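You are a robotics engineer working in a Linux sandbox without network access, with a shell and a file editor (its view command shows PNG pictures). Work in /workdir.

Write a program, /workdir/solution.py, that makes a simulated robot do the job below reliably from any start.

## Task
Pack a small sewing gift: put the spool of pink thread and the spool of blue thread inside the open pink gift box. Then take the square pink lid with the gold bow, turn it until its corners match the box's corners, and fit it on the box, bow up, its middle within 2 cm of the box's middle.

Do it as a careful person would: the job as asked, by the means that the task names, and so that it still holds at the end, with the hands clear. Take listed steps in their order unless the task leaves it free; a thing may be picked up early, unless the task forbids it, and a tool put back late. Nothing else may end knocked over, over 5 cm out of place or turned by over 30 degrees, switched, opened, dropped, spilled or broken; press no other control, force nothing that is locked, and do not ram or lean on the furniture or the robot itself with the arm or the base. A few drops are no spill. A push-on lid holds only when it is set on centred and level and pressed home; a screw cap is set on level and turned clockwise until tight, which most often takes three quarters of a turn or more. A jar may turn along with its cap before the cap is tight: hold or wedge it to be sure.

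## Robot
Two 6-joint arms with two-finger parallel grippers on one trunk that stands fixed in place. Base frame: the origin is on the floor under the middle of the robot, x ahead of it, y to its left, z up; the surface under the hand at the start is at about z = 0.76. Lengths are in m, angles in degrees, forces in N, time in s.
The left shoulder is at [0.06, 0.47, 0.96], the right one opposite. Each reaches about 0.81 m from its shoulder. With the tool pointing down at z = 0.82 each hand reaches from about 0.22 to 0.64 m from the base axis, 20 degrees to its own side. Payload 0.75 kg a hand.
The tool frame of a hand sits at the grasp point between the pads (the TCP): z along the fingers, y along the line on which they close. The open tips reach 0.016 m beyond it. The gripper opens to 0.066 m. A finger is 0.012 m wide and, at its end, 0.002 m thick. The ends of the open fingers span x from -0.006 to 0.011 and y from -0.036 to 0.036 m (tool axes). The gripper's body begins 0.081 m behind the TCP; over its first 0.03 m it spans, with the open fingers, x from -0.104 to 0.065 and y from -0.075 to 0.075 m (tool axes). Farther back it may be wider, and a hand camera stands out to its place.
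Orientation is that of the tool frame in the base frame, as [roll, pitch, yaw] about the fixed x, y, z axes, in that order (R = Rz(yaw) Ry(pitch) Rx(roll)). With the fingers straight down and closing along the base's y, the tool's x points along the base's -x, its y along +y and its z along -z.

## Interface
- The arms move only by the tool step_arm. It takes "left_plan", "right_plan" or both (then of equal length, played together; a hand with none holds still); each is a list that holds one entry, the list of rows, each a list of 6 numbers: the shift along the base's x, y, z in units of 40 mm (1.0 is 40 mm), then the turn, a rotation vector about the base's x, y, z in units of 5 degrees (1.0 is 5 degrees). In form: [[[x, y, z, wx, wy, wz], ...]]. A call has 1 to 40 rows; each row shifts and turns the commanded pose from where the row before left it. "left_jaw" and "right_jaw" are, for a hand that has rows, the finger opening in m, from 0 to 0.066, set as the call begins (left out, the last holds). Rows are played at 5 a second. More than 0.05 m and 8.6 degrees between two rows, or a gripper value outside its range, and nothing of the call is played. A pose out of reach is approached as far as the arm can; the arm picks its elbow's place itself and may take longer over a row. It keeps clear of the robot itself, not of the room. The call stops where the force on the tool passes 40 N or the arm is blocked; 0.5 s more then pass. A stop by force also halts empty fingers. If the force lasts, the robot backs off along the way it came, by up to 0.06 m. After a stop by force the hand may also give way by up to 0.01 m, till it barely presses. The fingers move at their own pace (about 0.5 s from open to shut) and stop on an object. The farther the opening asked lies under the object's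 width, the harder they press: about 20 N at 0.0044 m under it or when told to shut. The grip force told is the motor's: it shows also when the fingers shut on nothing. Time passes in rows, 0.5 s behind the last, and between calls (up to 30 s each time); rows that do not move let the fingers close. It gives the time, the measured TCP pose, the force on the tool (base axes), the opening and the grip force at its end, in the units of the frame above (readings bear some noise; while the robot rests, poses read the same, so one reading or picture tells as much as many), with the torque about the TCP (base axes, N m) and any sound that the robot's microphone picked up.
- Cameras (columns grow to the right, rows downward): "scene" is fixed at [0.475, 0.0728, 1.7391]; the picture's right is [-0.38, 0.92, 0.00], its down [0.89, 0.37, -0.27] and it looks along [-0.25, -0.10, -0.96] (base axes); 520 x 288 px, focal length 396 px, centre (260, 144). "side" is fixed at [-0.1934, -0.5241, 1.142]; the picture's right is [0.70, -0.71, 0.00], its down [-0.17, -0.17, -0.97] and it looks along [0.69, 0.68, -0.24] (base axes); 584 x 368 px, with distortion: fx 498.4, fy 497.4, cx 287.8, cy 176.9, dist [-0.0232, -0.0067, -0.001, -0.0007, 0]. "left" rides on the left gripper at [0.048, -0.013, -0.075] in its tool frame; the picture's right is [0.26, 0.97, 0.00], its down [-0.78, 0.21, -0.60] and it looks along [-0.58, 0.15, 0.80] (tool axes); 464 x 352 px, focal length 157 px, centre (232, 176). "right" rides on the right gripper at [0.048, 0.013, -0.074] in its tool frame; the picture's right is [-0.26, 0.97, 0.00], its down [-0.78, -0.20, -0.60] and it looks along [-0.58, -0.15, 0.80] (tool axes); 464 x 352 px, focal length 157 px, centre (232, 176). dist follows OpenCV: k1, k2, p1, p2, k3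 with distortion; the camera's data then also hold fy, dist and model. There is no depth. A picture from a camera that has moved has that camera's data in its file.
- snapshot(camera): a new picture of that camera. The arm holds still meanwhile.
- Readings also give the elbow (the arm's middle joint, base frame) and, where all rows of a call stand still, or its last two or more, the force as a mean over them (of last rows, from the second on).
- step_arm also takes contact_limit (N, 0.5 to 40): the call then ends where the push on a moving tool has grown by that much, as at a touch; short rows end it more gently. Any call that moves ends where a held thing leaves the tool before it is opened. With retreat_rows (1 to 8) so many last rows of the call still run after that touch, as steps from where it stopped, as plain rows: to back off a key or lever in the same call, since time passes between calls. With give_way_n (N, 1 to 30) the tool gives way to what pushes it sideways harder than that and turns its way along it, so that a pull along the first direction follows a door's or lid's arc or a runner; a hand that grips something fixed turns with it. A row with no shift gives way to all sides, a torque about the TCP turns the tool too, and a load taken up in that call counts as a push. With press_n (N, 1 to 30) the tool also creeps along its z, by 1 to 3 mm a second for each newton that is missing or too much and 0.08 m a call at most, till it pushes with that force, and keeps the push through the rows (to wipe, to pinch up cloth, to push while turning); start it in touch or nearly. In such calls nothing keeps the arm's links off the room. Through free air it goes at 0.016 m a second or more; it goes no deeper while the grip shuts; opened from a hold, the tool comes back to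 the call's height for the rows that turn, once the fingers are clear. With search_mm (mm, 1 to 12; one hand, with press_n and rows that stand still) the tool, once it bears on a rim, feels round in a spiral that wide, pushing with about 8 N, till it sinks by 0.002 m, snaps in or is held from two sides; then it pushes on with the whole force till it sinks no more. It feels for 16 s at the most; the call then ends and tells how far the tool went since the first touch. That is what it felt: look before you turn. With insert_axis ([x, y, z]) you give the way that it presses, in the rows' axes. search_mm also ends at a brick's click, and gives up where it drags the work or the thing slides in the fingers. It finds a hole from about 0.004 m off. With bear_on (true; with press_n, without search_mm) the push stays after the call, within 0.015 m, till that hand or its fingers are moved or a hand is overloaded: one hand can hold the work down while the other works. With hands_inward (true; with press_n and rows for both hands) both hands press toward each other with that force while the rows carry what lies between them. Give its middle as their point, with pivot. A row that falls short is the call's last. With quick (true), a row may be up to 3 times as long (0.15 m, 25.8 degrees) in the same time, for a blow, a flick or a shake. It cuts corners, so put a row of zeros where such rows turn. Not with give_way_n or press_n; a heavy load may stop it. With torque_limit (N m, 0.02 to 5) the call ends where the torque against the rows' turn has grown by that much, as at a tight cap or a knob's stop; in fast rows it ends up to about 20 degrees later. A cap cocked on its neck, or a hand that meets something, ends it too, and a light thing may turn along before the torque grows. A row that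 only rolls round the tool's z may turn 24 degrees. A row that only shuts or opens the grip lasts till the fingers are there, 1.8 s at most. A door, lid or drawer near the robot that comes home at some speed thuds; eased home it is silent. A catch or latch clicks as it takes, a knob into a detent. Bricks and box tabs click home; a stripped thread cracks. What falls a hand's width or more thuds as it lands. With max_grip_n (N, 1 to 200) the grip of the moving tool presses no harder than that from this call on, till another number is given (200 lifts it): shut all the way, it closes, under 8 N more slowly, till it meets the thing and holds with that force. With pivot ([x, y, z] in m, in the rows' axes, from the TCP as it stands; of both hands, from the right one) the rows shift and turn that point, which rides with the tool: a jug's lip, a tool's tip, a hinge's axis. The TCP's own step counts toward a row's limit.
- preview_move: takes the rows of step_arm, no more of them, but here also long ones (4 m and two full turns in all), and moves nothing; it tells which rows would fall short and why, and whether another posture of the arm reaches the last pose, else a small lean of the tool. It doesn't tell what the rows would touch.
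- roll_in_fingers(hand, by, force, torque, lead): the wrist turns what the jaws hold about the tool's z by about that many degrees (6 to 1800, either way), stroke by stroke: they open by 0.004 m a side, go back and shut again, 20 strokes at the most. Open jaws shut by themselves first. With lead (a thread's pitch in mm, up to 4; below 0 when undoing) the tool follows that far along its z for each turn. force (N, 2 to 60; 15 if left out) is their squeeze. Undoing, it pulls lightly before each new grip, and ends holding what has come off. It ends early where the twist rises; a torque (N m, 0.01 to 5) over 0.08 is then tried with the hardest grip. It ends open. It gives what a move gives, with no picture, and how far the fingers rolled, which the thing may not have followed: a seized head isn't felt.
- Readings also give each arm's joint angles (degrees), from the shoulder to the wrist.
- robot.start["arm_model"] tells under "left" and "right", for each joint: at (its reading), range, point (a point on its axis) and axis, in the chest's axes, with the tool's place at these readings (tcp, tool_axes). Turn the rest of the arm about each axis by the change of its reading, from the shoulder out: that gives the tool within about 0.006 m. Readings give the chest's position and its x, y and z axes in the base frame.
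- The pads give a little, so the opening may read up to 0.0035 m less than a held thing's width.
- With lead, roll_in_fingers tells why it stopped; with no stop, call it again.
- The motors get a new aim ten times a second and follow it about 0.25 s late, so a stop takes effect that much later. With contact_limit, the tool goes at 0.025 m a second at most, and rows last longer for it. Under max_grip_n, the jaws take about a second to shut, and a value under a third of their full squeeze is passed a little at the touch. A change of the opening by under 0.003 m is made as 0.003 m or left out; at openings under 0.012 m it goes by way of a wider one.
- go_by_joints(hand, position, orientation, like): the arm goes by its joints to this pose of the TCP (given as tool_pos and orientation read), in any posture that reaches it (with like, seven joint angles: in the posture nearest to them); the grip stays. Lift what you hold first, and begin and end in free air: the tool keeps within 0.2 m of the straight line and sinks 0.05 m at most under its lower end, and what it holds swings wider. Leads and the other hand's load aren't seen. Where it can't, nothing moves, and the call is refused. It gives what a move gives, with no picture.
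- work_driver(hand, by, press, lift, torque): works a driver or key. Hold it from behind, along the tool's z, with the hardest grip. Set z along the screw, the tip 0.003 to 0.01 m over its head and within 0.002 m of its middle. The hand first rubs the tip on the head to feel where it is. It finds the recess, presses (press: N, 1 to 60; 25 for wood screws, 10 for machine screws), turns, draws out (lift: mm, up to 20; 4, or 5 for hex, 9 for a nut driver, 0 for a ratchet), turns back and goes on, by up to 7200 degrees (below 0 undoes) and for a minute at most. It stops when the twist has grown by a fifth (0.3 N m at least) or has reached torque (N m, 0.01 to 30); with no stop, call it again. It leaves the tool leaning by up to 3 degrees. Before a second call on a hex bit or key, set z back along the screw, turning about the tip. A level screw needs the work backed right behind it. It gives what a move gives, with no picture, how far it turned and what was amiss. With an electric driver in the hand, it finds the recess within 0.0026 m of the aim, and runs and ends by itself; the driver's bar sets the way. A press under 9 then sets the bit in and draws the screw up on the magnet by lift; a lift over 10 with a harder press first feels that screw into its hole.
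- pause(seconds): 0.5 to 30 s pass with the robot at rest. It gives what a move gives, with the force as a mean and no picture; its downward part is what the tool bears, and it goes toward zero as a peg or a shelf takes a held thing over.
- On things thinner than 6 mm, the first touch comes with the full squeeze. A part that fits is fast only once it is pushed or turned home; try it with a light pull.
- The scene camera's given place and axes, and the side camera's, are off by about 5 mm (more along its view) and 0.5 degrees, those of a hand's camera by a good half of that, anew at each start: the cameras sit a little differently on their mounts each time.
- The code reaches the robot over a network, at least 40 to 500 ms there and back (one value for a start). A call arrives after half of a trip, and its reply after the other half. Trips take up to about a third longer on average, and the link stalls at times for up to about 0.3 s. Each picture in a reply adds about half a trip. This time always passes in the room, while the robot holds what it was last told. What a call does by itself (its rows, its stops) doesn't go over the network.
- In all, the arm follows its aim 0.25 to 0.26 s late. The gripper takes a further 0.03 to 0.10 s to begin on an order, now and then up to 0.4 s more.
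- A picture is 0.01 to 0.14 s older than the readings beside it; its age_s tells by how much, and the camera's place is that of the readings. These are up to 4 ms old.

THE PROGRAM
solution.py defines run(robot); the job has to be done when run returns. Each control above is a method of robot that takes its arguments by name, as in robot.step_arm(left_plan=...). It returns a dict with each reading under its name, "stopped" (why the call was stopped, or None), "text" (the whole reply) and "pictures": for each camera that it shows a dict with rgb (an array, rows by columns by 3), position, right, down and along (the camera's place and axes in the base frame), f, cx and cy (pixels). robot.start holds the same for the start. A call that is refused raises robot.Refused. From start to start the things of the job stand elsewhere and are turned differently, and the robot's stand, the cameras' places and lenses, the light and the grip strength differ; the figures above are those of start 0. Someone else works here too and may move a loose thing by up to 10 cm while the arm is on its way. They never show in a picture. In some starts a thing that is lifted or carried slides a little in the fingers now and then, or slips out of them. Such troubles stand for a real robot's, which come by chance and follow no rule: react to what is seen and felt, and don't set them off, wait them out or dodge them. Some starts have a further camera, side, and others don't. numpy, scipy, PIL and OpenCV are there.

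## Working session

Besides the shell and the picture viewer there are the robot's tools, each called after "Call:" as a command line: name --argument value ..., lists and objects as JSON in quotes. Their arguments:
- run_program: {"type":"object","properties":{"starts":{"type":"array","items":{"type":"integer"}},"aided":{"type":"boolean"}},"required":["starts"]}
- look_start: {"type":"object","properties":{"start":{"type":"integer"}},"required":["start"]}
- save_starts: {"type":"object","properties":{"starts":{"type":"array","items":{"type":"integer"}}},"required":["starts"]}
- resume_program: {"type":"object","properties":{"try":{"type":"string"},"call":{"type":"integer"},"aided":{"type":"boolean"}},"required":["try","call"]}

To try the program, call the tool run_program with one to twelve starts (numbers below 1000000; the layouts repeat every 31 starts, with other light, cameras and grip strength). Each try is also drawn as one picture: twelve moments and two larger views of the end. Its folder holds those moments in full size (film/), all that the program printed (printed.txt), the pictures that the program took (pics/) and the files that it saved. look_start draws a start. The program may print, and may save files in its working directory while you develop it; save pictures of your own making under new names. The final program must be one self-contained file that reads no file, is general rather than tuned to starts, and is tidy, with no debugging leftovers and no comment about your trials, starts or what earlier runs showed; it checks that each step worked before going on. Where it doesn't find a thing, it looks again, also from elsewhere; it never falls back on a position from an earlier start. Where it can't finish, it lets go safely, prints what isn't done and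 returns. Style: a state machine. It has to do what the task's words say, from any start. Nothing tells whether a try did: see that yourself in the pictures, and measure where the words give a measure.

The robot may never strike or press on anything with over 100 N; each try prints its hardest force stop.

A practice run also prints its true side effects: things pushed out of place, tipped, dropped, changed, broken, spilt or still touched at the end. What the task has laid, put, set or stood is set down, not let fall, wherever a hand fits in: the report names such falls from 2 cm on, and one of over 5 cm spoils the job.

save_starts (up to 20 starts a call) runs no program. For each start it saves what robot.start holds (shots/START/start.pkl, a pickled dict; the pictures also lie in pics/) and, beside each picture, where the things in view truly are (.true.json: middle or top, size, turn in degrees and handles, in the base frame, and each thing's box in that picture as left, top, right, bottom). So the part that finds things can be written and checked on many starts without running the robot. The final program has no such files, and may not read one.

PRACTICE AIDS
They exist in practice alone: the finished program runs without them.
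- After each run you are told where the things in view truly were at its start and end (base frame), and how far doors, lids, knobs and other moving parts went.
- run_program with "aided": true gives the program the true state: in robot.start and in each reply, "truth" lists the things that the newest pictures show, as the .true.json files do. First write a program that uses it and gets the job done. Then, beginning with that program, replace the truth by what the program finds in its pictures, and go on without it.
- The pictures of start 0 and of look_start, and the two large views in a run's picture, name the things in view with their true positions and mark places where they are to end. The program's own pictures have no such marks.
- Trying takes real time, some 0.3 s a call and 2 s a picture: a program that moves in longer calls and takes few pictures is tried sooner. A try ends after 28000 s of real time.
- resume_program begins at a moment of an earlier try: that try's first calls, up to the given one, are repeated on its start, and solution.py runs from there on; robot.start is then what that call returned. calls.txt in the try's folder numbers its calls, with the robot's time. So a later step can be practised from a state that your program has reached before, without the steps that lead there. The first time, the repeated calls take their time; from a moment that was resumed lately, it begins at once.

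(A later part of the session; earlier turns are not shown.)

View /workdir/v/t.png

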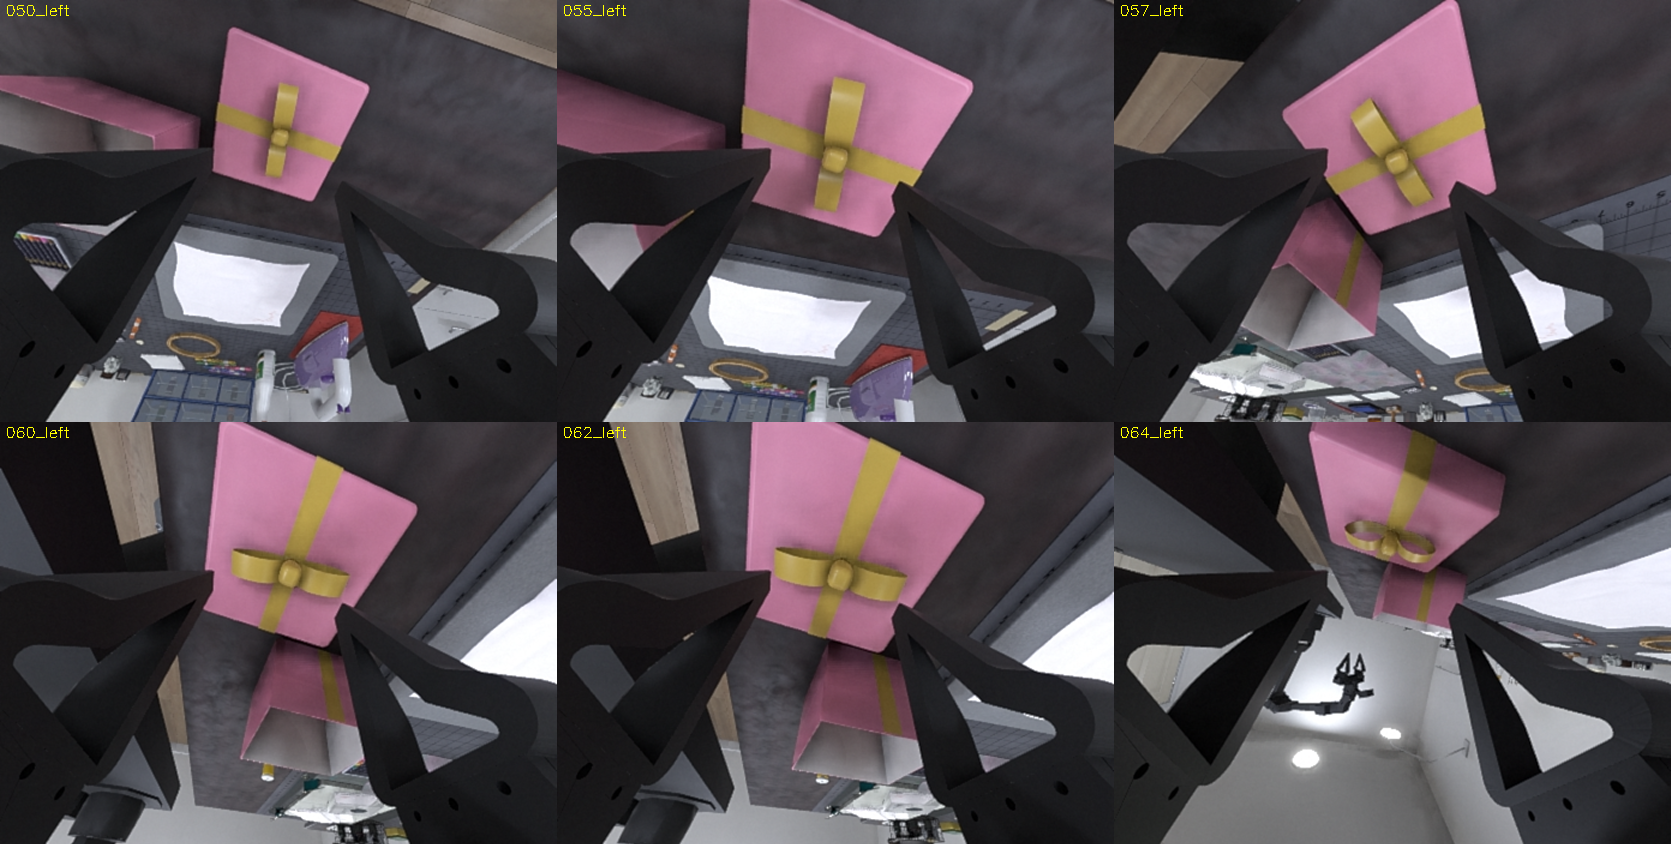

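```bash
cd /workdir; cat > kin0.py <<'E'
import numpy as np, pickle, math
from scipy.spatial.transform import Rotation as Rot
J=[0,1,3,4,5,6]
class K:
    def __init__(s,start,h):
        m=start['arm_model'][h]
        s.q0=np.radians(np.array(m['at'])[J]); s.pt=np.array(m['point'])[J]+start['chest position']; s.ax=np.array(m['axis'])[J]; s.ax/=np.linalg.norm(s.ax,axis=1)[:,None]
        s.p=np.array(m['tcp'])+start['chest position']; s.R=Rot.from_matrix(np.array(m['tool_axes']).T).as_matrix()
    def fk(s,q):
        R=np.eye(3);t=np.zeros(3);A=[];P=[]
        for i in range(6):
            A.append(R@s.ax[i]);P.append(R@s.pt[i]+t)
            r=Rot.from_rotvec(s.ax[i]*(q[i]-s.q0[i])).as_matrix()
            t=t+R@(s.pt[i]-r@s.pt[i]);R=R@r
        p=R@s.p+t;A=np.array(A);P=np.array(P)
        return p,R@s.R,np.vstack([np.cross(A,p-P).T,A.T])
    def ik(s,p,R,q):
        q=q.copy()
        for i in range(50):
            a,B,Jc=s.fk(q);e=np.r_[p-a,Rot.from_matrix(R@B.T).as_rotvec()]
            q+=np.linalg.solve(Jc.T@Jc+1e-6*np.eye(6),Jc.T@e).clip(-.3,.3)
            if np.abs(e).max()<1e-7:break
        return q
E
python3 - <<'E'
from kin0 import *
import re
st=pickle.load(open('shots/0/start.pkl','rb'))
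L=pickle.load(open('runs/003_start0/log.pkl','rb'))
txt=[l for l in open('runs/003_start0/printed.txt') if ' err mm ' in l]
L=[x for x in L if 'time_s' in x[1]]
np.set_printoptions(precision=2,suppress=True,linewidth=200)
prev=None
for (tag,r),l in zip(L,txt):
    h='left' if tag=='lid' else 'right'; k=K(st,h)
    e,w=[np.array(x.split(),float) for x in re.findall(r'\[([^\]]*)\]',l)[:2]]
    p=np.array(r[h+'_tool_pos']);R=Rot.from_euler('xyz',r[h+'_orientation'],degrees=True)
    q=np.radians(np.array(r[h+'_joint angles'])[J]); a,B,_=k.fk(q)
    qm=k.ik(p,R.as_matrix(),q); qc=k.ik(p-e/1000,(Rot.from_rotvec(w,degrees=True).inv()*R).as_matrix(),q)
    print(tag,np.degrees(qc).round(1),'lag',np.degrees(qm-qc),'fkerr',(a-p)*1000)
E
```

```text
zero [60.2 15.2 67.9  0.1 97.6 60.2] lag [ 0.04  0.02 -0.02 -0.    0.01 -0.06] fkerr [ 0.08 -0.36  0.18]
zero [60.2 15.2 67.9  0.1 97.6 60.2] lag [ 0.03  0.03 -0.06 -0.    0.03 -0.07] fkerr [-0.02 -0.36  0.08]
hover [ 35.3  -8.  120.7  -0.   67.3   0.3] lag [-0.26  0.04 -0.21  0.98  1.13 -0.63] fkerr [-0.08  0.24  0.01]
far [55.4 33.3 66.   0.1 80.7  0.3] lag [-0.63 -1.29  2.03  0.95 -0.32 -0.39] fkerr [-0.21 -0.12  0.47]
step0 1 [55.2 33.6 65.5  0.  81.   0.1] lag [-0.53 -0.99  1.51  1.09 -0.14 -0.41] fkerr [-0.35  0.11 -0.04]
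step0 1 [55.  33.8 65.1  0.  81.2 -0. ] lag [-0.36 -0.82  1.22  1.08 -0.01 -0.43] fkerr [-0.51  0.07  0.03]
step0 1 [54.8 34.1 64.6  0.  81.4 -0.2] lag [-0.35 -0.84  1.23  1.08  0.01 -0.42] fkerr [-0.22  0.1   0.11]
step0 1 [54.6 34.4 64.1  0.  81.6 -0.4] lag [-0.27 -0.79  1.29  1.08 -0.11 -0.34] fkerr [-0.28  0.08  0.3 ]
step0 1 [54.5 34.6 63.7  0.  81.8 -0.6] lag [-0.26 -0.7   1.08  1.08  0.01 -0.32] fkerr [-0.25 -0.27 -0.47]
step0 -1 [54.6 34.4 64.1  0.  81.6 -0.4] lag [-0.45 -0.4   0.55  1.08  0.25 -0.41] fkerr [-0.35 -0.37 -0.57]
step0 -1 [54.8 34.1 64.6 -0.  81.3 -0.2] lag [-0.65 -0.14  0.13  1.14  0.33 -0.72] fkerr [-0.25 -0.29 -0.37]
step0 -1 [55.  33.8 65.1  0.  81.1 -0. ] lag [-0.61  0.09  0.07  1.1   0.38 -0.78] fkerr [-0.06 -0.12 -0.21]
step0 -1 [55.2 33.6 65.5  0.  81.   0.2] lag [-0.62  0.3   0.3   1.1   0.29 -0.69] fkerr [-0.22  0.05 -0.2 ]
step0 -1 [55.4 33.3 66.   0.  80.8  0.3] lag [-0.61  0.59  0.07  1.06  0.45 -0.78] fkerr [-0.43  0.07 -0.33]
step0 -1 [55.6 33.1 66.4  0.  80.6  0.5] lag [-0.61  0.75  0.47  1.12  0.17 -0.8 ] fkerr [-0.33  0.06  0.38]
step0 -1 [55.7 32.8 66.9  0.  80.4  0.7] lag [-0.55  1.05  0.24  1.09  0.32 -0.74] fkerr [0.05 0.03 0.25]
step1 1 [55.9 33.2 66.2  0.  80.7  0.8] lag [-0.52  0.64  0.96  1.1   0.   -0.62] fkerr [-0.2   0.42  0.35]
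step1 1 [56.  33.5 65.6 -0.  80.9  1. ] lag [-0.58  0.31  1.23  1.16 -0.03 -0.68] fkerr [ 0.11 -0.52 -0.12]
step1 1 [56.1 33.9 64.9  0.  81.2  1.1] lag [-0.54 -0.13  1.06  1.11 -0.06 -0.62] fkerr [0.04 0.15 0.28]
step1 1 [56.2 34.3 64.3  0.1 81.5  1.2] lag [-0.52 -0.47  1.06  1.06  0.01 -0.58] fkerr [ 0.18 -0.06  0.26]
step1 1 [56.4 34.7 63.6  0.  81.8  1.3] lag [-0.52 -0.58  0.95  1.09 -0.01 -0.58] fkerr [ 0.38 -0.24  0.59]
step1 -1 [56.2 34.3 64.2  0.  81.5  1.2] lag [-0.39 -0.17  0.26  1.09  0.28 -0.45] fkerr [ 0.35 -0.39 -0.21]
step1 -1 [56.1 33.9 64.9 -0.  81.3  1.1] lag [-0.3   0.13  0.23  1.14  0.29 -0.38] fkerr [ 0.43 -0.09 -0.29]
step1 -1 [56.  33.5 65.6 -0.  80.9  1. ] lag [-0.2   0.57 -0.04  1.14  0.48 -0.28] fkerr [ 0.21 -0.01 -0.35]
step1 -1 [55.9 33.2 66.2  0.  80.7  0.8] lag [-0.21  0.87  0.11  1.14  0.4  -0.2 ] fkerr [-0.16  0.08  0.36]
step1 -1 [55.7 32.8 66.9  0.  80.3  0.7] lag [-0.28  1.27  0.02  1.13  0.45 -0.28] fkerr [-0.11  0.15  0.4 ]
step1 -1 [55.6 32.4 67.5 -0.  80.2  0.6] lag [-0.26  1.59 -0.15  1.15  0.44 -0.37] fkerr [-0.3  -0.14  0.28]
step1 -1 [55.5 32.  68.2 -0.  79.8  0.5] lag [-0.25  1.86 -0.12  1.14  0.5  -0.36] fkerr [-0.39 -0.01 -0.39]
step2 1 [55.5 31.9 67.9 -0.  80.1  0.5] lag [-0.33  1.89  0.14  1.14  0.21 -0.44] fkerr [-0.13  0.06  0.08]
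step2 1 [55.5 31.9 67.6  0.1 80.5  0.4] lag [-0.27  1.81  0.4   1.08  0.11 -0.36] fkerr [ 0.06 -0.27  0.48]
step2 1 [55.5 31.9 67.3  0.  80.9  0.5] lag [-0.3   1.75  0.77  1.11 -0.05 -0.4 ] fkerr [-0.13 -0.23 -0.18]
step2 1 [55.5 31.7 67.1 -0.  81.1  0.5] lag [-0.34  1.78  0.94  1.15  0.03 -0.44] fkerr [-0.03  0.25  0.34]
step2 1 [55.5 31.7 66.9 -0.  81.5  0.5] lag [-0.37  1.87  0.6   1.15  0.27 -0.46] fkerr [-0.35  0.27  0.01]
step2 -1 [55.5 31.8 67.1  0.  81.2  0.5] lag [-0.36  1.74  0.36  1.13  0.5  -0.35] fkerr [ 0.18 -0.42 -0.39]
step2 -1 [55.5 31.9 67.3 -0.  81.   0.5] lag [-0.36  1.58  0.19  1.14  0.47 -0.35] fkerr [ 0.11 -0.59  0.25]
step2 -1 [55.5 31.9 67.6  0.  80.5  0.5] lag [-0.35  1.56 -0.17  1.11  0.71 -0.34] fkerr [ 0.31 -0.34  0.21]
step2 -1 [55.5 32.  67.8 -0.  80.2  0.5] lag [-0.37  1.38 -0.01  1.14  0.51 -0.37] fkerr [ 0.25 -0.3  -0.14]
step2 -1 [55.5 32.  68.2  0.  79.8  0.5] lag [-0.37  1.3  -0.06  1.12  0.5  -0.37] fkerr [ 0.11 -0.41  0.28]
step2 -1 [55.5 32.2 68.3  0.  79.6  0.5] lag [-0.35  1.2   0.2   1.12  0.34 -0.36] fkerr [ 0.32 -0.45  0.12]
step2 -1 [55.5 32.2 68.7  0.  79.1  0.5] lag [-0.36  1.15 -0.01  1.12  0.6  -0.37] fkerr [ 0.35 -0.25  0.09]
hover [ 26.6 -14.8 121.3  -0.   73.5  -8.4] lag [-0.61  0.48 -0.88  1.2   0.95 -1.24] fkerr [ 0.27 -0.12  0.38]
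lid [ 43.1   7.5 106.1  -0.   66.5  38.1] lag [-0.05 -0.66 -0.    0.3   0.95 -0.17] fkerr [ 0.16 -0.28  0.13]
lid [ 43.1  11.9 110.8   0.   57.4  38.1] lag [-0.25 -1.57  0.44  0.37  0.43 -0.55] fkerr [ 0.07 -0.32  0.36]
lid [ 43.1  15.2 112.8   0.   52.1  38.1] lag [-0.29 -1.74  0.61  0.39  0.43 -0.62] fkerr [-0.52 -0.35 -0.03]
lid [ 43.1  11.9 110.7  -0.   57.4  -6.9] lag [-0.41  0.67  0.76  1.16  0.53 -0.85] fkerr [-0.25  0.21 -0.42]
lid [ 43.1  11.9 110.7  -0.   57.5 -51.9] lag [-0.61  0.63  0.06  1.13  1.55 -0.81] fkerr [-0.06  0.24  0.  ]
lid [ 43.1  15.2 112.7  -0.   52.2 -51.9] lag [-0.69 -1.02 -0.6   1.19  2.24 -1.19] fkerr [-0.22 -0.55  0.21]
lid [   0.5    8.7  134.2   60.2   61.5 -136.9] lag [ 0.1  -0.93 -0.86 -1.71  1.29  1.76] fkerr [ 0.01  0.05 -0.21]
lid [ 29.7  -7.4 110.   -0.   77.5 -20.4] lag [-1.05 -0.44 -0.24  1.38  1.08 -1.33] fkerr [-0.14 -0.3   0.16]
```

```bash
cd /workdir; cat > fing.py <<'E'
import pickle,numpy as np,cv2
from scipy.spatial.transform import Rotation as Rot
def proj(c,P):
    X=(P-c['position'])@np.array([c['right'],c['down'],c['along']]).T
    x,y=X[...,0]/X[...,2],X[...,1]/X[...,2]
    k1,k2,p1,p2,k3=c.get('dist',[0]*5);r=x*x+y*y;g=1+k1*r+k2*r*r+k3*r**3
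    return np.stack([c['f']*(x*g+2*p1*x*y+p2*(r+2*x*x))+c['cx']-.5,c.get('fy',c['f'])*(y*g+p1*(r+2*y*y)+2*p2*x*y)+c['cy']-.5],-1)
cand=[]
for s in range(40):
    d=pickle.load(open(f'shots/{s}/start.pkl','rb'));c=d['pictures']['side']
    for h in('left','right'):
        p=np.array(d[h+'_tool_pos']);R=Rot.from_euler('xyz',d[h+'_orientation'],degrees=True).as_matrix()
        v=R.T@(c['position']-(p-R[:,2]*.05));n=np.linalg.norm(v);v/=n
        uv=proj(c,p-R[:,2]*.12)
        if 30<uv[0]<550 and uv[1]>0: cand.append((s,h,v,n,p,R,c))
ims=[]
for ax in (0,1):
    for s,h,v,n,p,R,c in sorted(cand,key=lambda t:-abs(t[2][ax])+0.03*t[3])[:3]:
        print(s,h,v.round(2),n)
        a,b=np.meshgrid(np.arange(-130,130,.5)/1000,np.arange(-170,40,.5)/1000)
        P=p+a[...,None]*R[:,1-ax]+b[...,None]*R[:,2]
        uv=proj(c,P).astype('f4');im=cv2.remap(c['rgb'][:,:,::-1].copy(),uv[...,0],uv[...,1],cv2.INTER_CUBIC)
        im=(255*(im/255.)**.55).astype('u1')
        for g in range(-120,130,20): cv2.line(im,(2*(g+130),0),(2*(g+130),420),(0,0,255) if g==0 else (0,160,0),1)
        for g in range(-160,40,20): cv2.line(im,(0,2*(g+170)),(520,2*(g+170)),(0,0,255) if g==0 else (0,160,0),1)
        ims.append(im)
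cv2.imwrite('v/t.png',np.vstack([np.hstack(ims[:3]),np.hstack(ims[3:])]))
E
python3 fing.py
```

```text
34 right [-1.    0.04 -0.09] 0.6490136050578907
3 right [-0.99 -0.13 -0.09] 0.6748030377451439
37 left [-0.99 -0.08 -0.13] 0.7619552492107979
21 left [-0.03 -1.   -0.04] 0.9138881559502412
21 right [-0.14 -0.99 -0.1 ] 0.6484709582356394
29 right [-0.22 -0.97 -0.07] 0.5471560709743114
```

View /workdir/v/t.png

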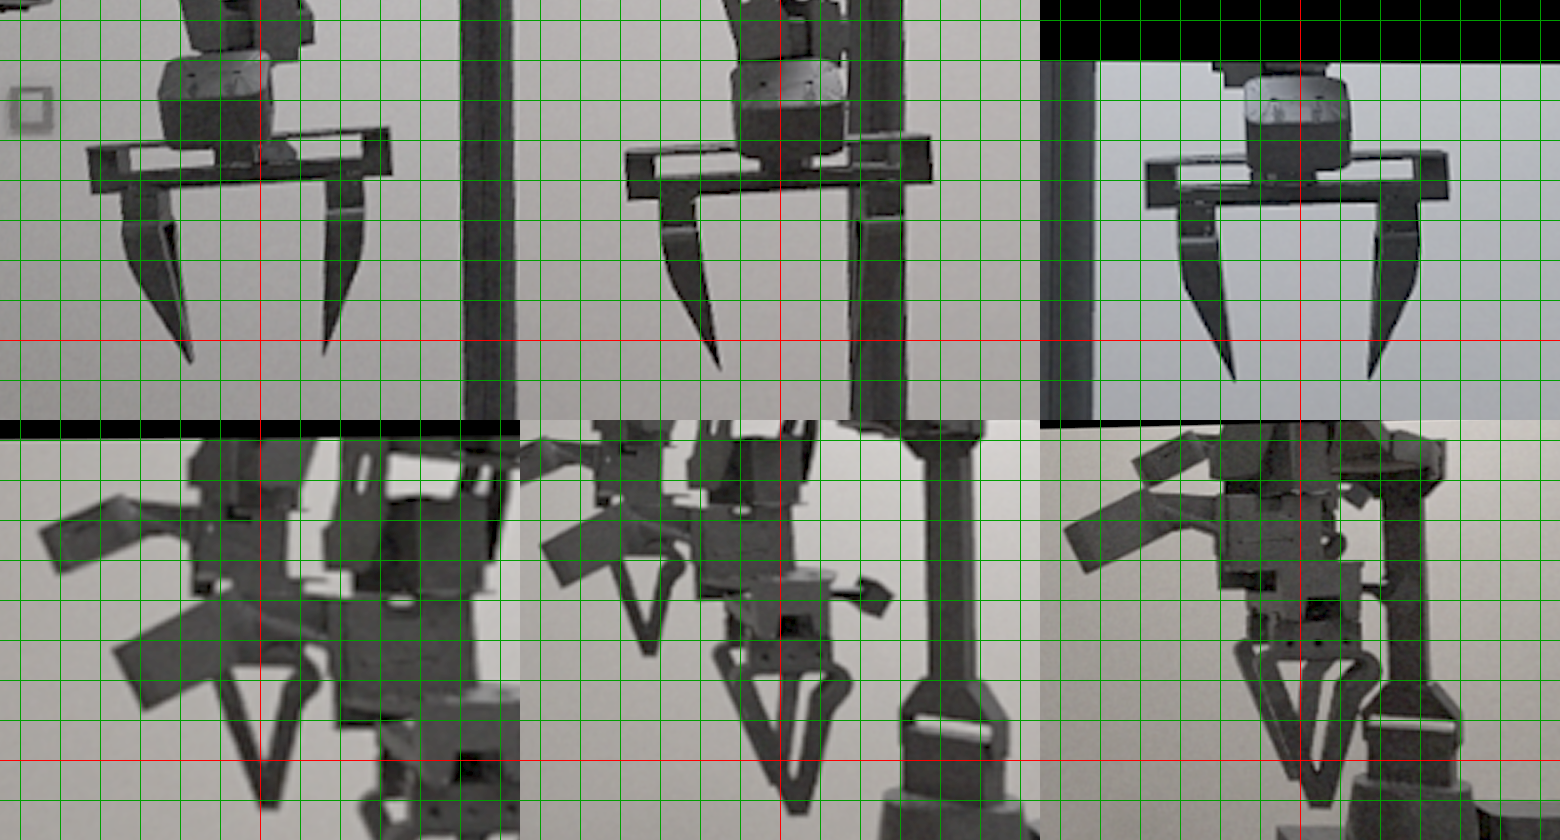

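```bash
cd /workdir; (cat kin0.py; cat <<'E'
def pose(r,h): return np.array(r[h+'_tool_pos']), Rot.from_euler('xyz',r[h+'_orientation'],degrees=True).as_matrix()
def down(yaw): return Rot.from_euler('xyz',[180,0,180+yaw],degrees=True).as_matrix()
def run(robot):
    H=('left','right'); r=robot.start
    k={h:K(r,h) for h in H}; cmd={h:pose(r,h) for h in H}; qc={h:k[h].ik(*cmd[h],k[h].q0) for h in H}
    LOG=[]
    def mv(q,n=1,still=0,tag=''):
        kw={}
        for h in H:
            rows=[]
            for i in range(1,n+1):
                p,R,_=k[h].fk(qc[h]+(q[h]-qc[h])*i/n)
                rows.append(list(np.r_[(p-cmd[h][0])/.04,Rot.from_matrix(R@cmd[h][1].T).as_rotvec(degrees=True)/5])); cmd[h]=(p,R)
            kw[h+'_plan']=[rows+[[0]*6]*still]; qc[h]=q[h].copy()
        r=robot.step_arm(**kw)
        if r['stopped']: print(r['stopped'])
        LOG.append((tag,r['time_s'],{h:(qc[h].copy(),k[h].ik(*pose(r,h),qc[h])) for h in H}))
    for i,(rad,z,az) in enumerate([(0.32,0.95,30),(0.45,0.95,40),(0.55,0.95,45)]):
        q={}
        for h,s in (('left',1),('right',-1)):
            a=np.radians(az); q[h]=k[h].ik(np.array([.06+rad*np.cos(a),s*(.47-rad*np.sin(a)),z]),down(-s*az),qc[h])
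        mv(q,14,0,f'go{i}')
        for j in range(3): mv(q,1,0,f'wait{i}')
        for d in [.5,1,1.5,2,2.5,2,1.5,1,.5,0,-.5,-1,-1.5,-2,-2.5,-2,-1.5,-1,-.5,0,.5,1,1.5,2,2,2]:
            mv({h:q[h]+np.radians(d)*np.array([1,1,-1,1,1,1]) for h in H},1,0,f'loop{i}')
    pickle.dump(LOG,open('log.pkl','wb'))
E
) > solution.py; python3 -c "import matplotlib; print(matplotlib.__version__)"
```

```text
Traceback (most recent call last):
  File "<string>", line 1, in <module>
    import matplotlib; print(matplotlib.__version__)
    ^^^^^^^^^^^^^^^^^
ModuleNotFoundError: No module named 'matplotlib'
```

Call:
run_program --starts '[0,1,2]'

```text
start 0: the program ran to its end; ended at 88 s after 90 calls; force stops 1, the hardest at 40 N; side effects: none; picture: runs/004_start0/film.png
truly, at the start (base frame, m): thread spool middle [0.375, -0.077, 0.781], turned -67.0 degrees; gift box top [0.402, 0.047, 0.764], turned -5.0 degrees; thread spool middle [0.459, -0.153, 0.781], turned -172.0 degrees; box lid middle [0.332, 0.215, 0.786], turned -5.0 degrees; gift box middle [0.402, 0.047, 0.808], turned -5.0 degrees; thread spool middle [0.416, -0.27, 0.781], turned -90.0 degrees
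truly, at the end (base frame, m): thread spool middle [0.375, -0.077, 0.781], turned -67.0 degrees; gift box top [0.402, 0.047, 0.764], turned -5.0 degrees; thread spool middle [0.459, -0.153, 0.781], turned -172.0 degrees; box lid middle [0.332, 0.215, 0.786], turned -5.0 degrees; gift box middle [0.402, 0.047, 0.808], turned -5.0 degrees; thread spool middle [0.416, -0.27, 0.781], turned -90.0 degrees; ink pencil middle [0.687, -0.138, 0.768], turned -90.0 degrees; ink pencil middle [0.69, -0.149, 0.768], turned -90.0 degrees; ink pencil middle [0.688, -0.159, 0.768], turned -90.0 degrees; ink pencil middle [0.687, -0.17, 0.768], turned -90.0 degrees; orange stitched napkin middle [0.679, 0.197, 0.775], its own corners [[0.542, 0.321, 0.775], [0.55, 0.078, 0.775], [0.799, 0.082, 0.776], [0.791, 0.325, 0.775]], 100% lying open; felt pressing board middle [0.675, 0.2, 0.768], turned -90.0 degrees; ink pencil middle [0.69, -0.181, 0.768], turned -90.0 degrees; ink pencil middle [0.688, -0.191, 0.768], turned -90.0 degrees; ink pencil middle [0.687, -0.202, 0.768], turned -90.0 degrees; pencil tin middle [0.69, -0.185, 0.769], turned -90.0 degrees
truly, parts that move: left clip lever turns from -29 (shut) to 20 (open) degrees: -1.4 at the start, -1.4 to -1.4 on the way, -1.4 at the end; napkin box lid turns from 0 (shut) to 150 (open) degrees: -0 at the start, -0 to -0 on the way, -0 at the end
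stopped in row 1 (right hand): the force on the tool passed its limit at 40 N (the readings are from after the stop) (hand on the other arm); the commanded pose is now the measured one

start 1: the program ran to its end; ended at 99 s after 90 calls; force stops 1, the hardest at 40 N; side effects: none; picture: runs/004_start1/film.png
truly, at the start (base frame, m): thread spool middle [0.346, -0.077, 0.781], turned -131.0 degrees; gift box top [0.387, 0.13, 0.764], turned 154.0 degrees; thread spool middle [0.322, -0.154, 0.781], turned 2.0 degrees; box lid middle [0.369, 0.44, 0.786], turned 38.0 degrees; gift box middle [0.387, 0.13, 0.808], turned 154.0 degrees; thread spool middle [0.345, -0.237, 0.781], turned -90.0 degrees; orange stitched napkin middle [0.679, 0.297, 0.775], its own corners [[0.542, 0.421, 0.775], [0.55, 0.178, 0.775], [0.799, 0.182, 0.776], [0.791, 0.425, 0.775]], 100% lying open; felt pressing board middle [0.675, 0.3, 0.768], turned -90.0 degrees; left clip lever middle [0.562, -0.252, 0.788], turned to -1.4 degrees (shut -29.0, open 20.0); binder clip middle [0.549, -0.244, 0.78], turned -123.0 degrees
truly, at the end (base frame, m): thread spool middle [0.346, -0.077, 0.781], turned -131.0 degrees; gift box top [0.387, 0.13, 0.764], turned 154.0 degrees; thread spool middle [0.322, -0.154, 0.781], turned 2.0 degrees; box lid middle [0.369, 0.44, 0.786], turned 38.0 degrees; gift box middle [0.387, 0.13, 0.808], turned 154.0 degrees; thread spool middle [0.345, -0.237, 0.781], turned -90.0 degrees; left clip lever middle [0.562, -0.252, 0.788], turned to -1.4 degrees (shut -29.0, open 20.0); binder clip middle [0.549, -0.244, 0.78], turned -123.0 degrees; ink pencil middle [0.687, -0.102, 0.768], turned -90.0 degrees; ink pencil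 middle [0.687, -0.07, 0.768], turned -90.0 degrees; ink pencil middle [0.688, -0.091, 0.768], turned -90.0 degrees; ink pencil middle [0.69, -0.08, 0.768], turned -90.0 degrees; ink pencil middle [0.688, -0.059, 0.768], turned -90.0 degrees; ink pencil middle [0.69, -0.112, 0.768], turned -90.0 degrees; ink pencil middle [0.688, -0.123, 0.768], turned -90.0 degrees; ink pencil middle [0.687, -0.133, 0.768], turned -90.0 degrees
truly, parts that move: left clip lever turns from -29 (shut) to 20 (open) degrees: -1.4 at the start, -1.4 to -1.4 on the way, -1.4 at the end; napkin box lid turns from 0 (shut) to 150 (open) degrees: -0 at the start, -0 to -0 on the way, -0 at the end; journal cover turns from 180 (shut) to 0 (open) degrees: -0 at the start, -0 to -0 on the way, -0 at the end; right clip lever turns from -29 (shut) to 20 (open) degrees: -1.3 at the start, -1.3 to -1.3 on the way, -1.3 at the end
stopped in row 1 (left hand): the force on the tool passed its limit at 40 N (the readings are from after the stop) (hand on the other arm); the commanded pose is now the measured one

start 2: the program ran to its end; ended at 82 s after 90 calls; force stops 1, the hardest at 40 N; side effects: none; picture: runs/004_start2/film.png
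truly, at the start (base frame, m): thread spool middle [0.452, 0.012, 0.781], turned 14.0 degrees; gift box top [0.319, 0.066, 0.764], turned 72.0 degrees; thread spool middle [0.283, -0.063, 0.781], turned 67.0 degrees; box lid middle [0.334, 0.252, 0.786], turned -70.0 degrees; gift box middle [0.319, 0.066, 0.808], turned 72.0 degrees; thread spool middle [0.345, -0.189, 0.781], turned -90.0 degrees
truly, at the end (base frame, m): thread spool middle [0.452, 0.012, 0.781], turned 14.0 degrees; gift box top [0.319, 0.066, 0.764], turned 72.0 degrees; thread spool middle [0.283, -0.063, 0.781], turned 67.0 degrees; box lid middle [0.334, 0.252, 0.786], turned -70.0 degrees; gift box middle [0.319, 0.066, 0.808], turned 72.0 degrees; thread spool middle [0.345, -0.189, 0.781], turned -90.0 degrees; ink pencil middle [0.687, -0.138, 0.768], turned -90.0 degrees; ink pencil middle [0.69, -0.181, 0.768], turned -90.0 degrees; ink pencil middle [0.688, -0.191, 0.768], turned -90.0 degrees; ink pencil middle [0.687, -0.202, 0.768], turned -90.0 degrees; orange stitched napkin middle [0.679, 0.197, 0.775], its own corners [[0.542, 0.321, 0.775], [0.55, 0.078, 0.775], [0.799, 0.082, 0.776], [0.791, 0.325, 0.775]], 100% lying open; felt pressing board middle [0.675, 0.2, 0.768], turned -90.0 degrees; pencil tin middle [0.69, -0.185, 0.769], turned -90.0 degrees; ink pencil middle [0.69, -0.212, 0.768], turned -90.0 degrees; ink pencil middle [0.688, -0.223, 0.768], turned -90.0 degrees; ink pencil middle [0.687, -0.234, 0.768], turned -90.0 degrees
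truly, parts that move: left clip lever turns from -29 (shut) to 20 (open) degrees: -1.4 at the start, -1.4 to -1.4 on the way, -1.4 at the end; napkin box lid turns from 0 (shut) to 150 (open) degrees: -0 at the start, -0 to -0 on the way, -0 at the end
stopped in row 1 (right hand): the force on the tool passed its limit at 40 N (the readings are from after the stop) (hand on the other arm); the commanded pose is now the measured one
```

```bash
cd /workdir; python3 - <<'E'
import pickle,numpy as np,cv2
np.set_printoptions(precision=2,suppress=True,linewidth=200)
im=np.full((4*240,6*240,3),255,'u1')
for s,col in zip((0,1,2),[(255,0,0),(0,150,0),(0,0,255)]):
    L=pickle.load(open(f'runs/004_start{s}/log.pkl','rb'))
    for i in (0,1):
        for hi,h in enumerate(('left','right')):
            D=np.degrees(np.array([x[2][h] for x in L if x[0] in(f'go{i}',f'wait{i}',f'loop{i}')]))
            c=D[:,0]-D[0,0];m=D[:,1]-D[0,0]
            for j in range(6):
                o=np.array([j*240+120,(2*i+hi)*240+120])
                cv2.line(im,tuple(o+[-110,110]),tuple(o+[110,-110]),(200,200,200));cv2.line(im,tuple(o+[-110,0]),tuple(o+[110,0]),(200,200,200));cv2.line(im,tuple(o+[0,-110]),tuple(o+[0,110]),(200,200,200))
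                P=(o+np.c_[c[:,j],-m[:,j]]*40).astype('i4');cv2.polylines(im,[P],False,col,1,cv2.LINE_AA)
            if hi==0: print(s,i,h,'go',m[0],'wait',m[3])
cv2.imwrite('v/t.png',im)
E
```

```text
0 0 left go [-0.32  0.46 -0.44  0.95  1.38 -0.76] wait [-0.58  0.33 -0.13  0.94  1.12 -1.11]
0 1 left go [-0.51 -0.82  0.85  1.03  0.17 -0.35] wait [-0.46 -0.67  0.6   1.03  0.27 -0.41]
1 0 left go [-0.33  0.54 -0.43  0.43  0.79  0.12] wait [-0.29  0.42 -0.16  0.44  0.65  0.15]
1 1 left go [-0.27 -0.64  1.13  0.41 -0.29  0.03] wait [-0.3  -0.55  0.88  0.52 -0.24 -0.12]
2 0 left go [-0.32  1.   -0.65  0.86  0.95 -0.43] wait [-0.36  0.97 -0.53  0.85  0.87 -0.57]
2 1 left go [-0.45 -0.9   1.13  0.82 -0.23 -0.35] wait [-0.43 -0.81  0.91  0.82 -0.2  -0.33]
```

View /workdir/v/t.png

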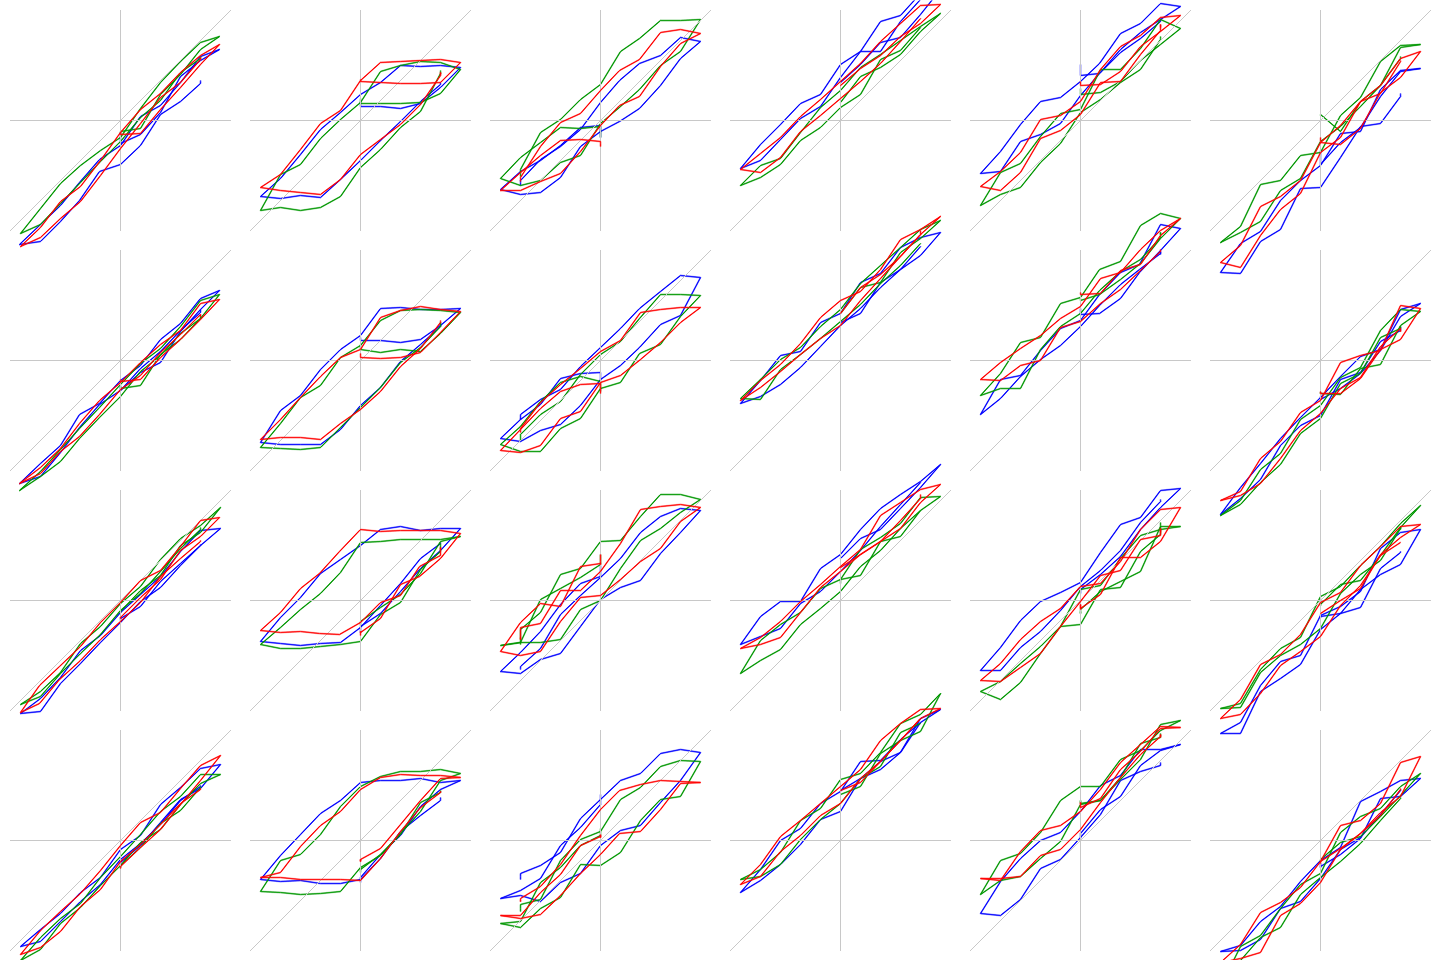

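```bash
cd /workdir; cat > dev.py <<'E'
import pickle,json,glob,numpy as np,cv2
np.set_printoptions(precision=2,suppress=True,linewidth=200)
def load(s):
    d=pickle.load(open(f'shots/{s}/start.pkl','rb')); th={}
    for f in glob.glob(f'shots/{s}/pics/*.true.json'):
        for t in json.load(open(f))['things']:
            if 'centre' in t and t['name'] in ('box lid','gift box','thread spool'): th[(t['name'],tuple(t['centre']))]=t
    T={'spools':[t for t in th.values() if t['name']=='thread spool']}
    for t in th.values():
        if t['name']!='thread spool': T[t['name'].split()[-1]]=t
    return d,T
def grid(ims,cols,out='v/t.png'):
    H=max(i.shape[0] for i in ims);W=max(i.shape[1] for i in ims)
    ims=[cv2.copyMakeBorder(i,0,H-i.shape[0],0,W-i.shape[1],0) for i in ims]
    while len(ims)%cols: ims.append(np.zeros_like(ims[0]))
    cv2.imwrite(out,np.vstack([np.hstack(ims[i:i+cols]) for i in range(0,len(ims),cols)]))
def crop(rgb,x,y,n,k,interp=cv2.INTER_NEAREST):
    return cv2.resize(cv2.getRectSubPix(np.ascontiguousarray(rgb[:,:,::-1]),(n,n),(int(x)+.5*(n%2==0),int(y)+.5*(n%2==0))),None,fx=k,fy=k,interpolation=interp)
E
python3 - <<'E'
from dev import *
ims=[]
for s,c,x,y,n,k in [(9,'right',355,65,140,4),(2,'right',310,90,140,4),(9,'scene',255,185,93,6)]:
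    d,T=load(s); ims.append(crop(d['pictures'][c]['rgb'],x,y,n,k))
grid(ims,3)
# chroma scatter
im=np.zeros((500,1000,3),'u1')
def proj(c,P):
    X=(P-c['position'])@np.array([c['right'],c['down'],c['along']]).T
    return X[...,:2]/X[...,2:]*c['f']+[c['cx']-.5,c['cy']-.5]
for s in range(40):
    d,T=load(s)
    for ci,cs in enumerate((['scene'],['left','right','side'])):
      for c in cs:
        rgb=cv2.blur(d['pictures'][c]['rgb'].astype('f4'),(2,2))+6
        a=np.log(rgb[...,0]/rgb[...,1]);b=np.log(rgb[...,2]/rgb[...,1]); m=rgb.mean(2)>30
        h=np.histogram2d(b[m],a[m],500,[[-1.4,1.1],[-1.25,1.25]])[0]
        im[:,ci*500:ci*500+500]=np.maximum(im[:,ci*500:ci*500+500],0)
        yy=((b[m]+1.4)*200).astype(int).clip(0,499);xx=((a[m]+1.25)*200).astype(int).clip(0,499)+ci*500
        k=h[yy,xx-ci*500]>=2
        im[yy[k],xx[k]]=(rgb[m][k][:,::-1]*1.3).clip(0,255)
for ci in (0,1):
    for g in np.arange(-1,1.1,.25):
        cv2.line(im,(int((g+1.25)*200)+ci*500,0),(int((g+1.25)*200)+ci*500,499),(0,255,0) if g==0 else (0,70,0));cv2.line(im,(0,int((g+1.4)*200)),(999,int((g+1.4)*200)),(0,255,0) if g==0 else (0,70,0))
a=cv2.imread('v/t.png');grid([a,im],1)
E
```

```text
(no output)
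```

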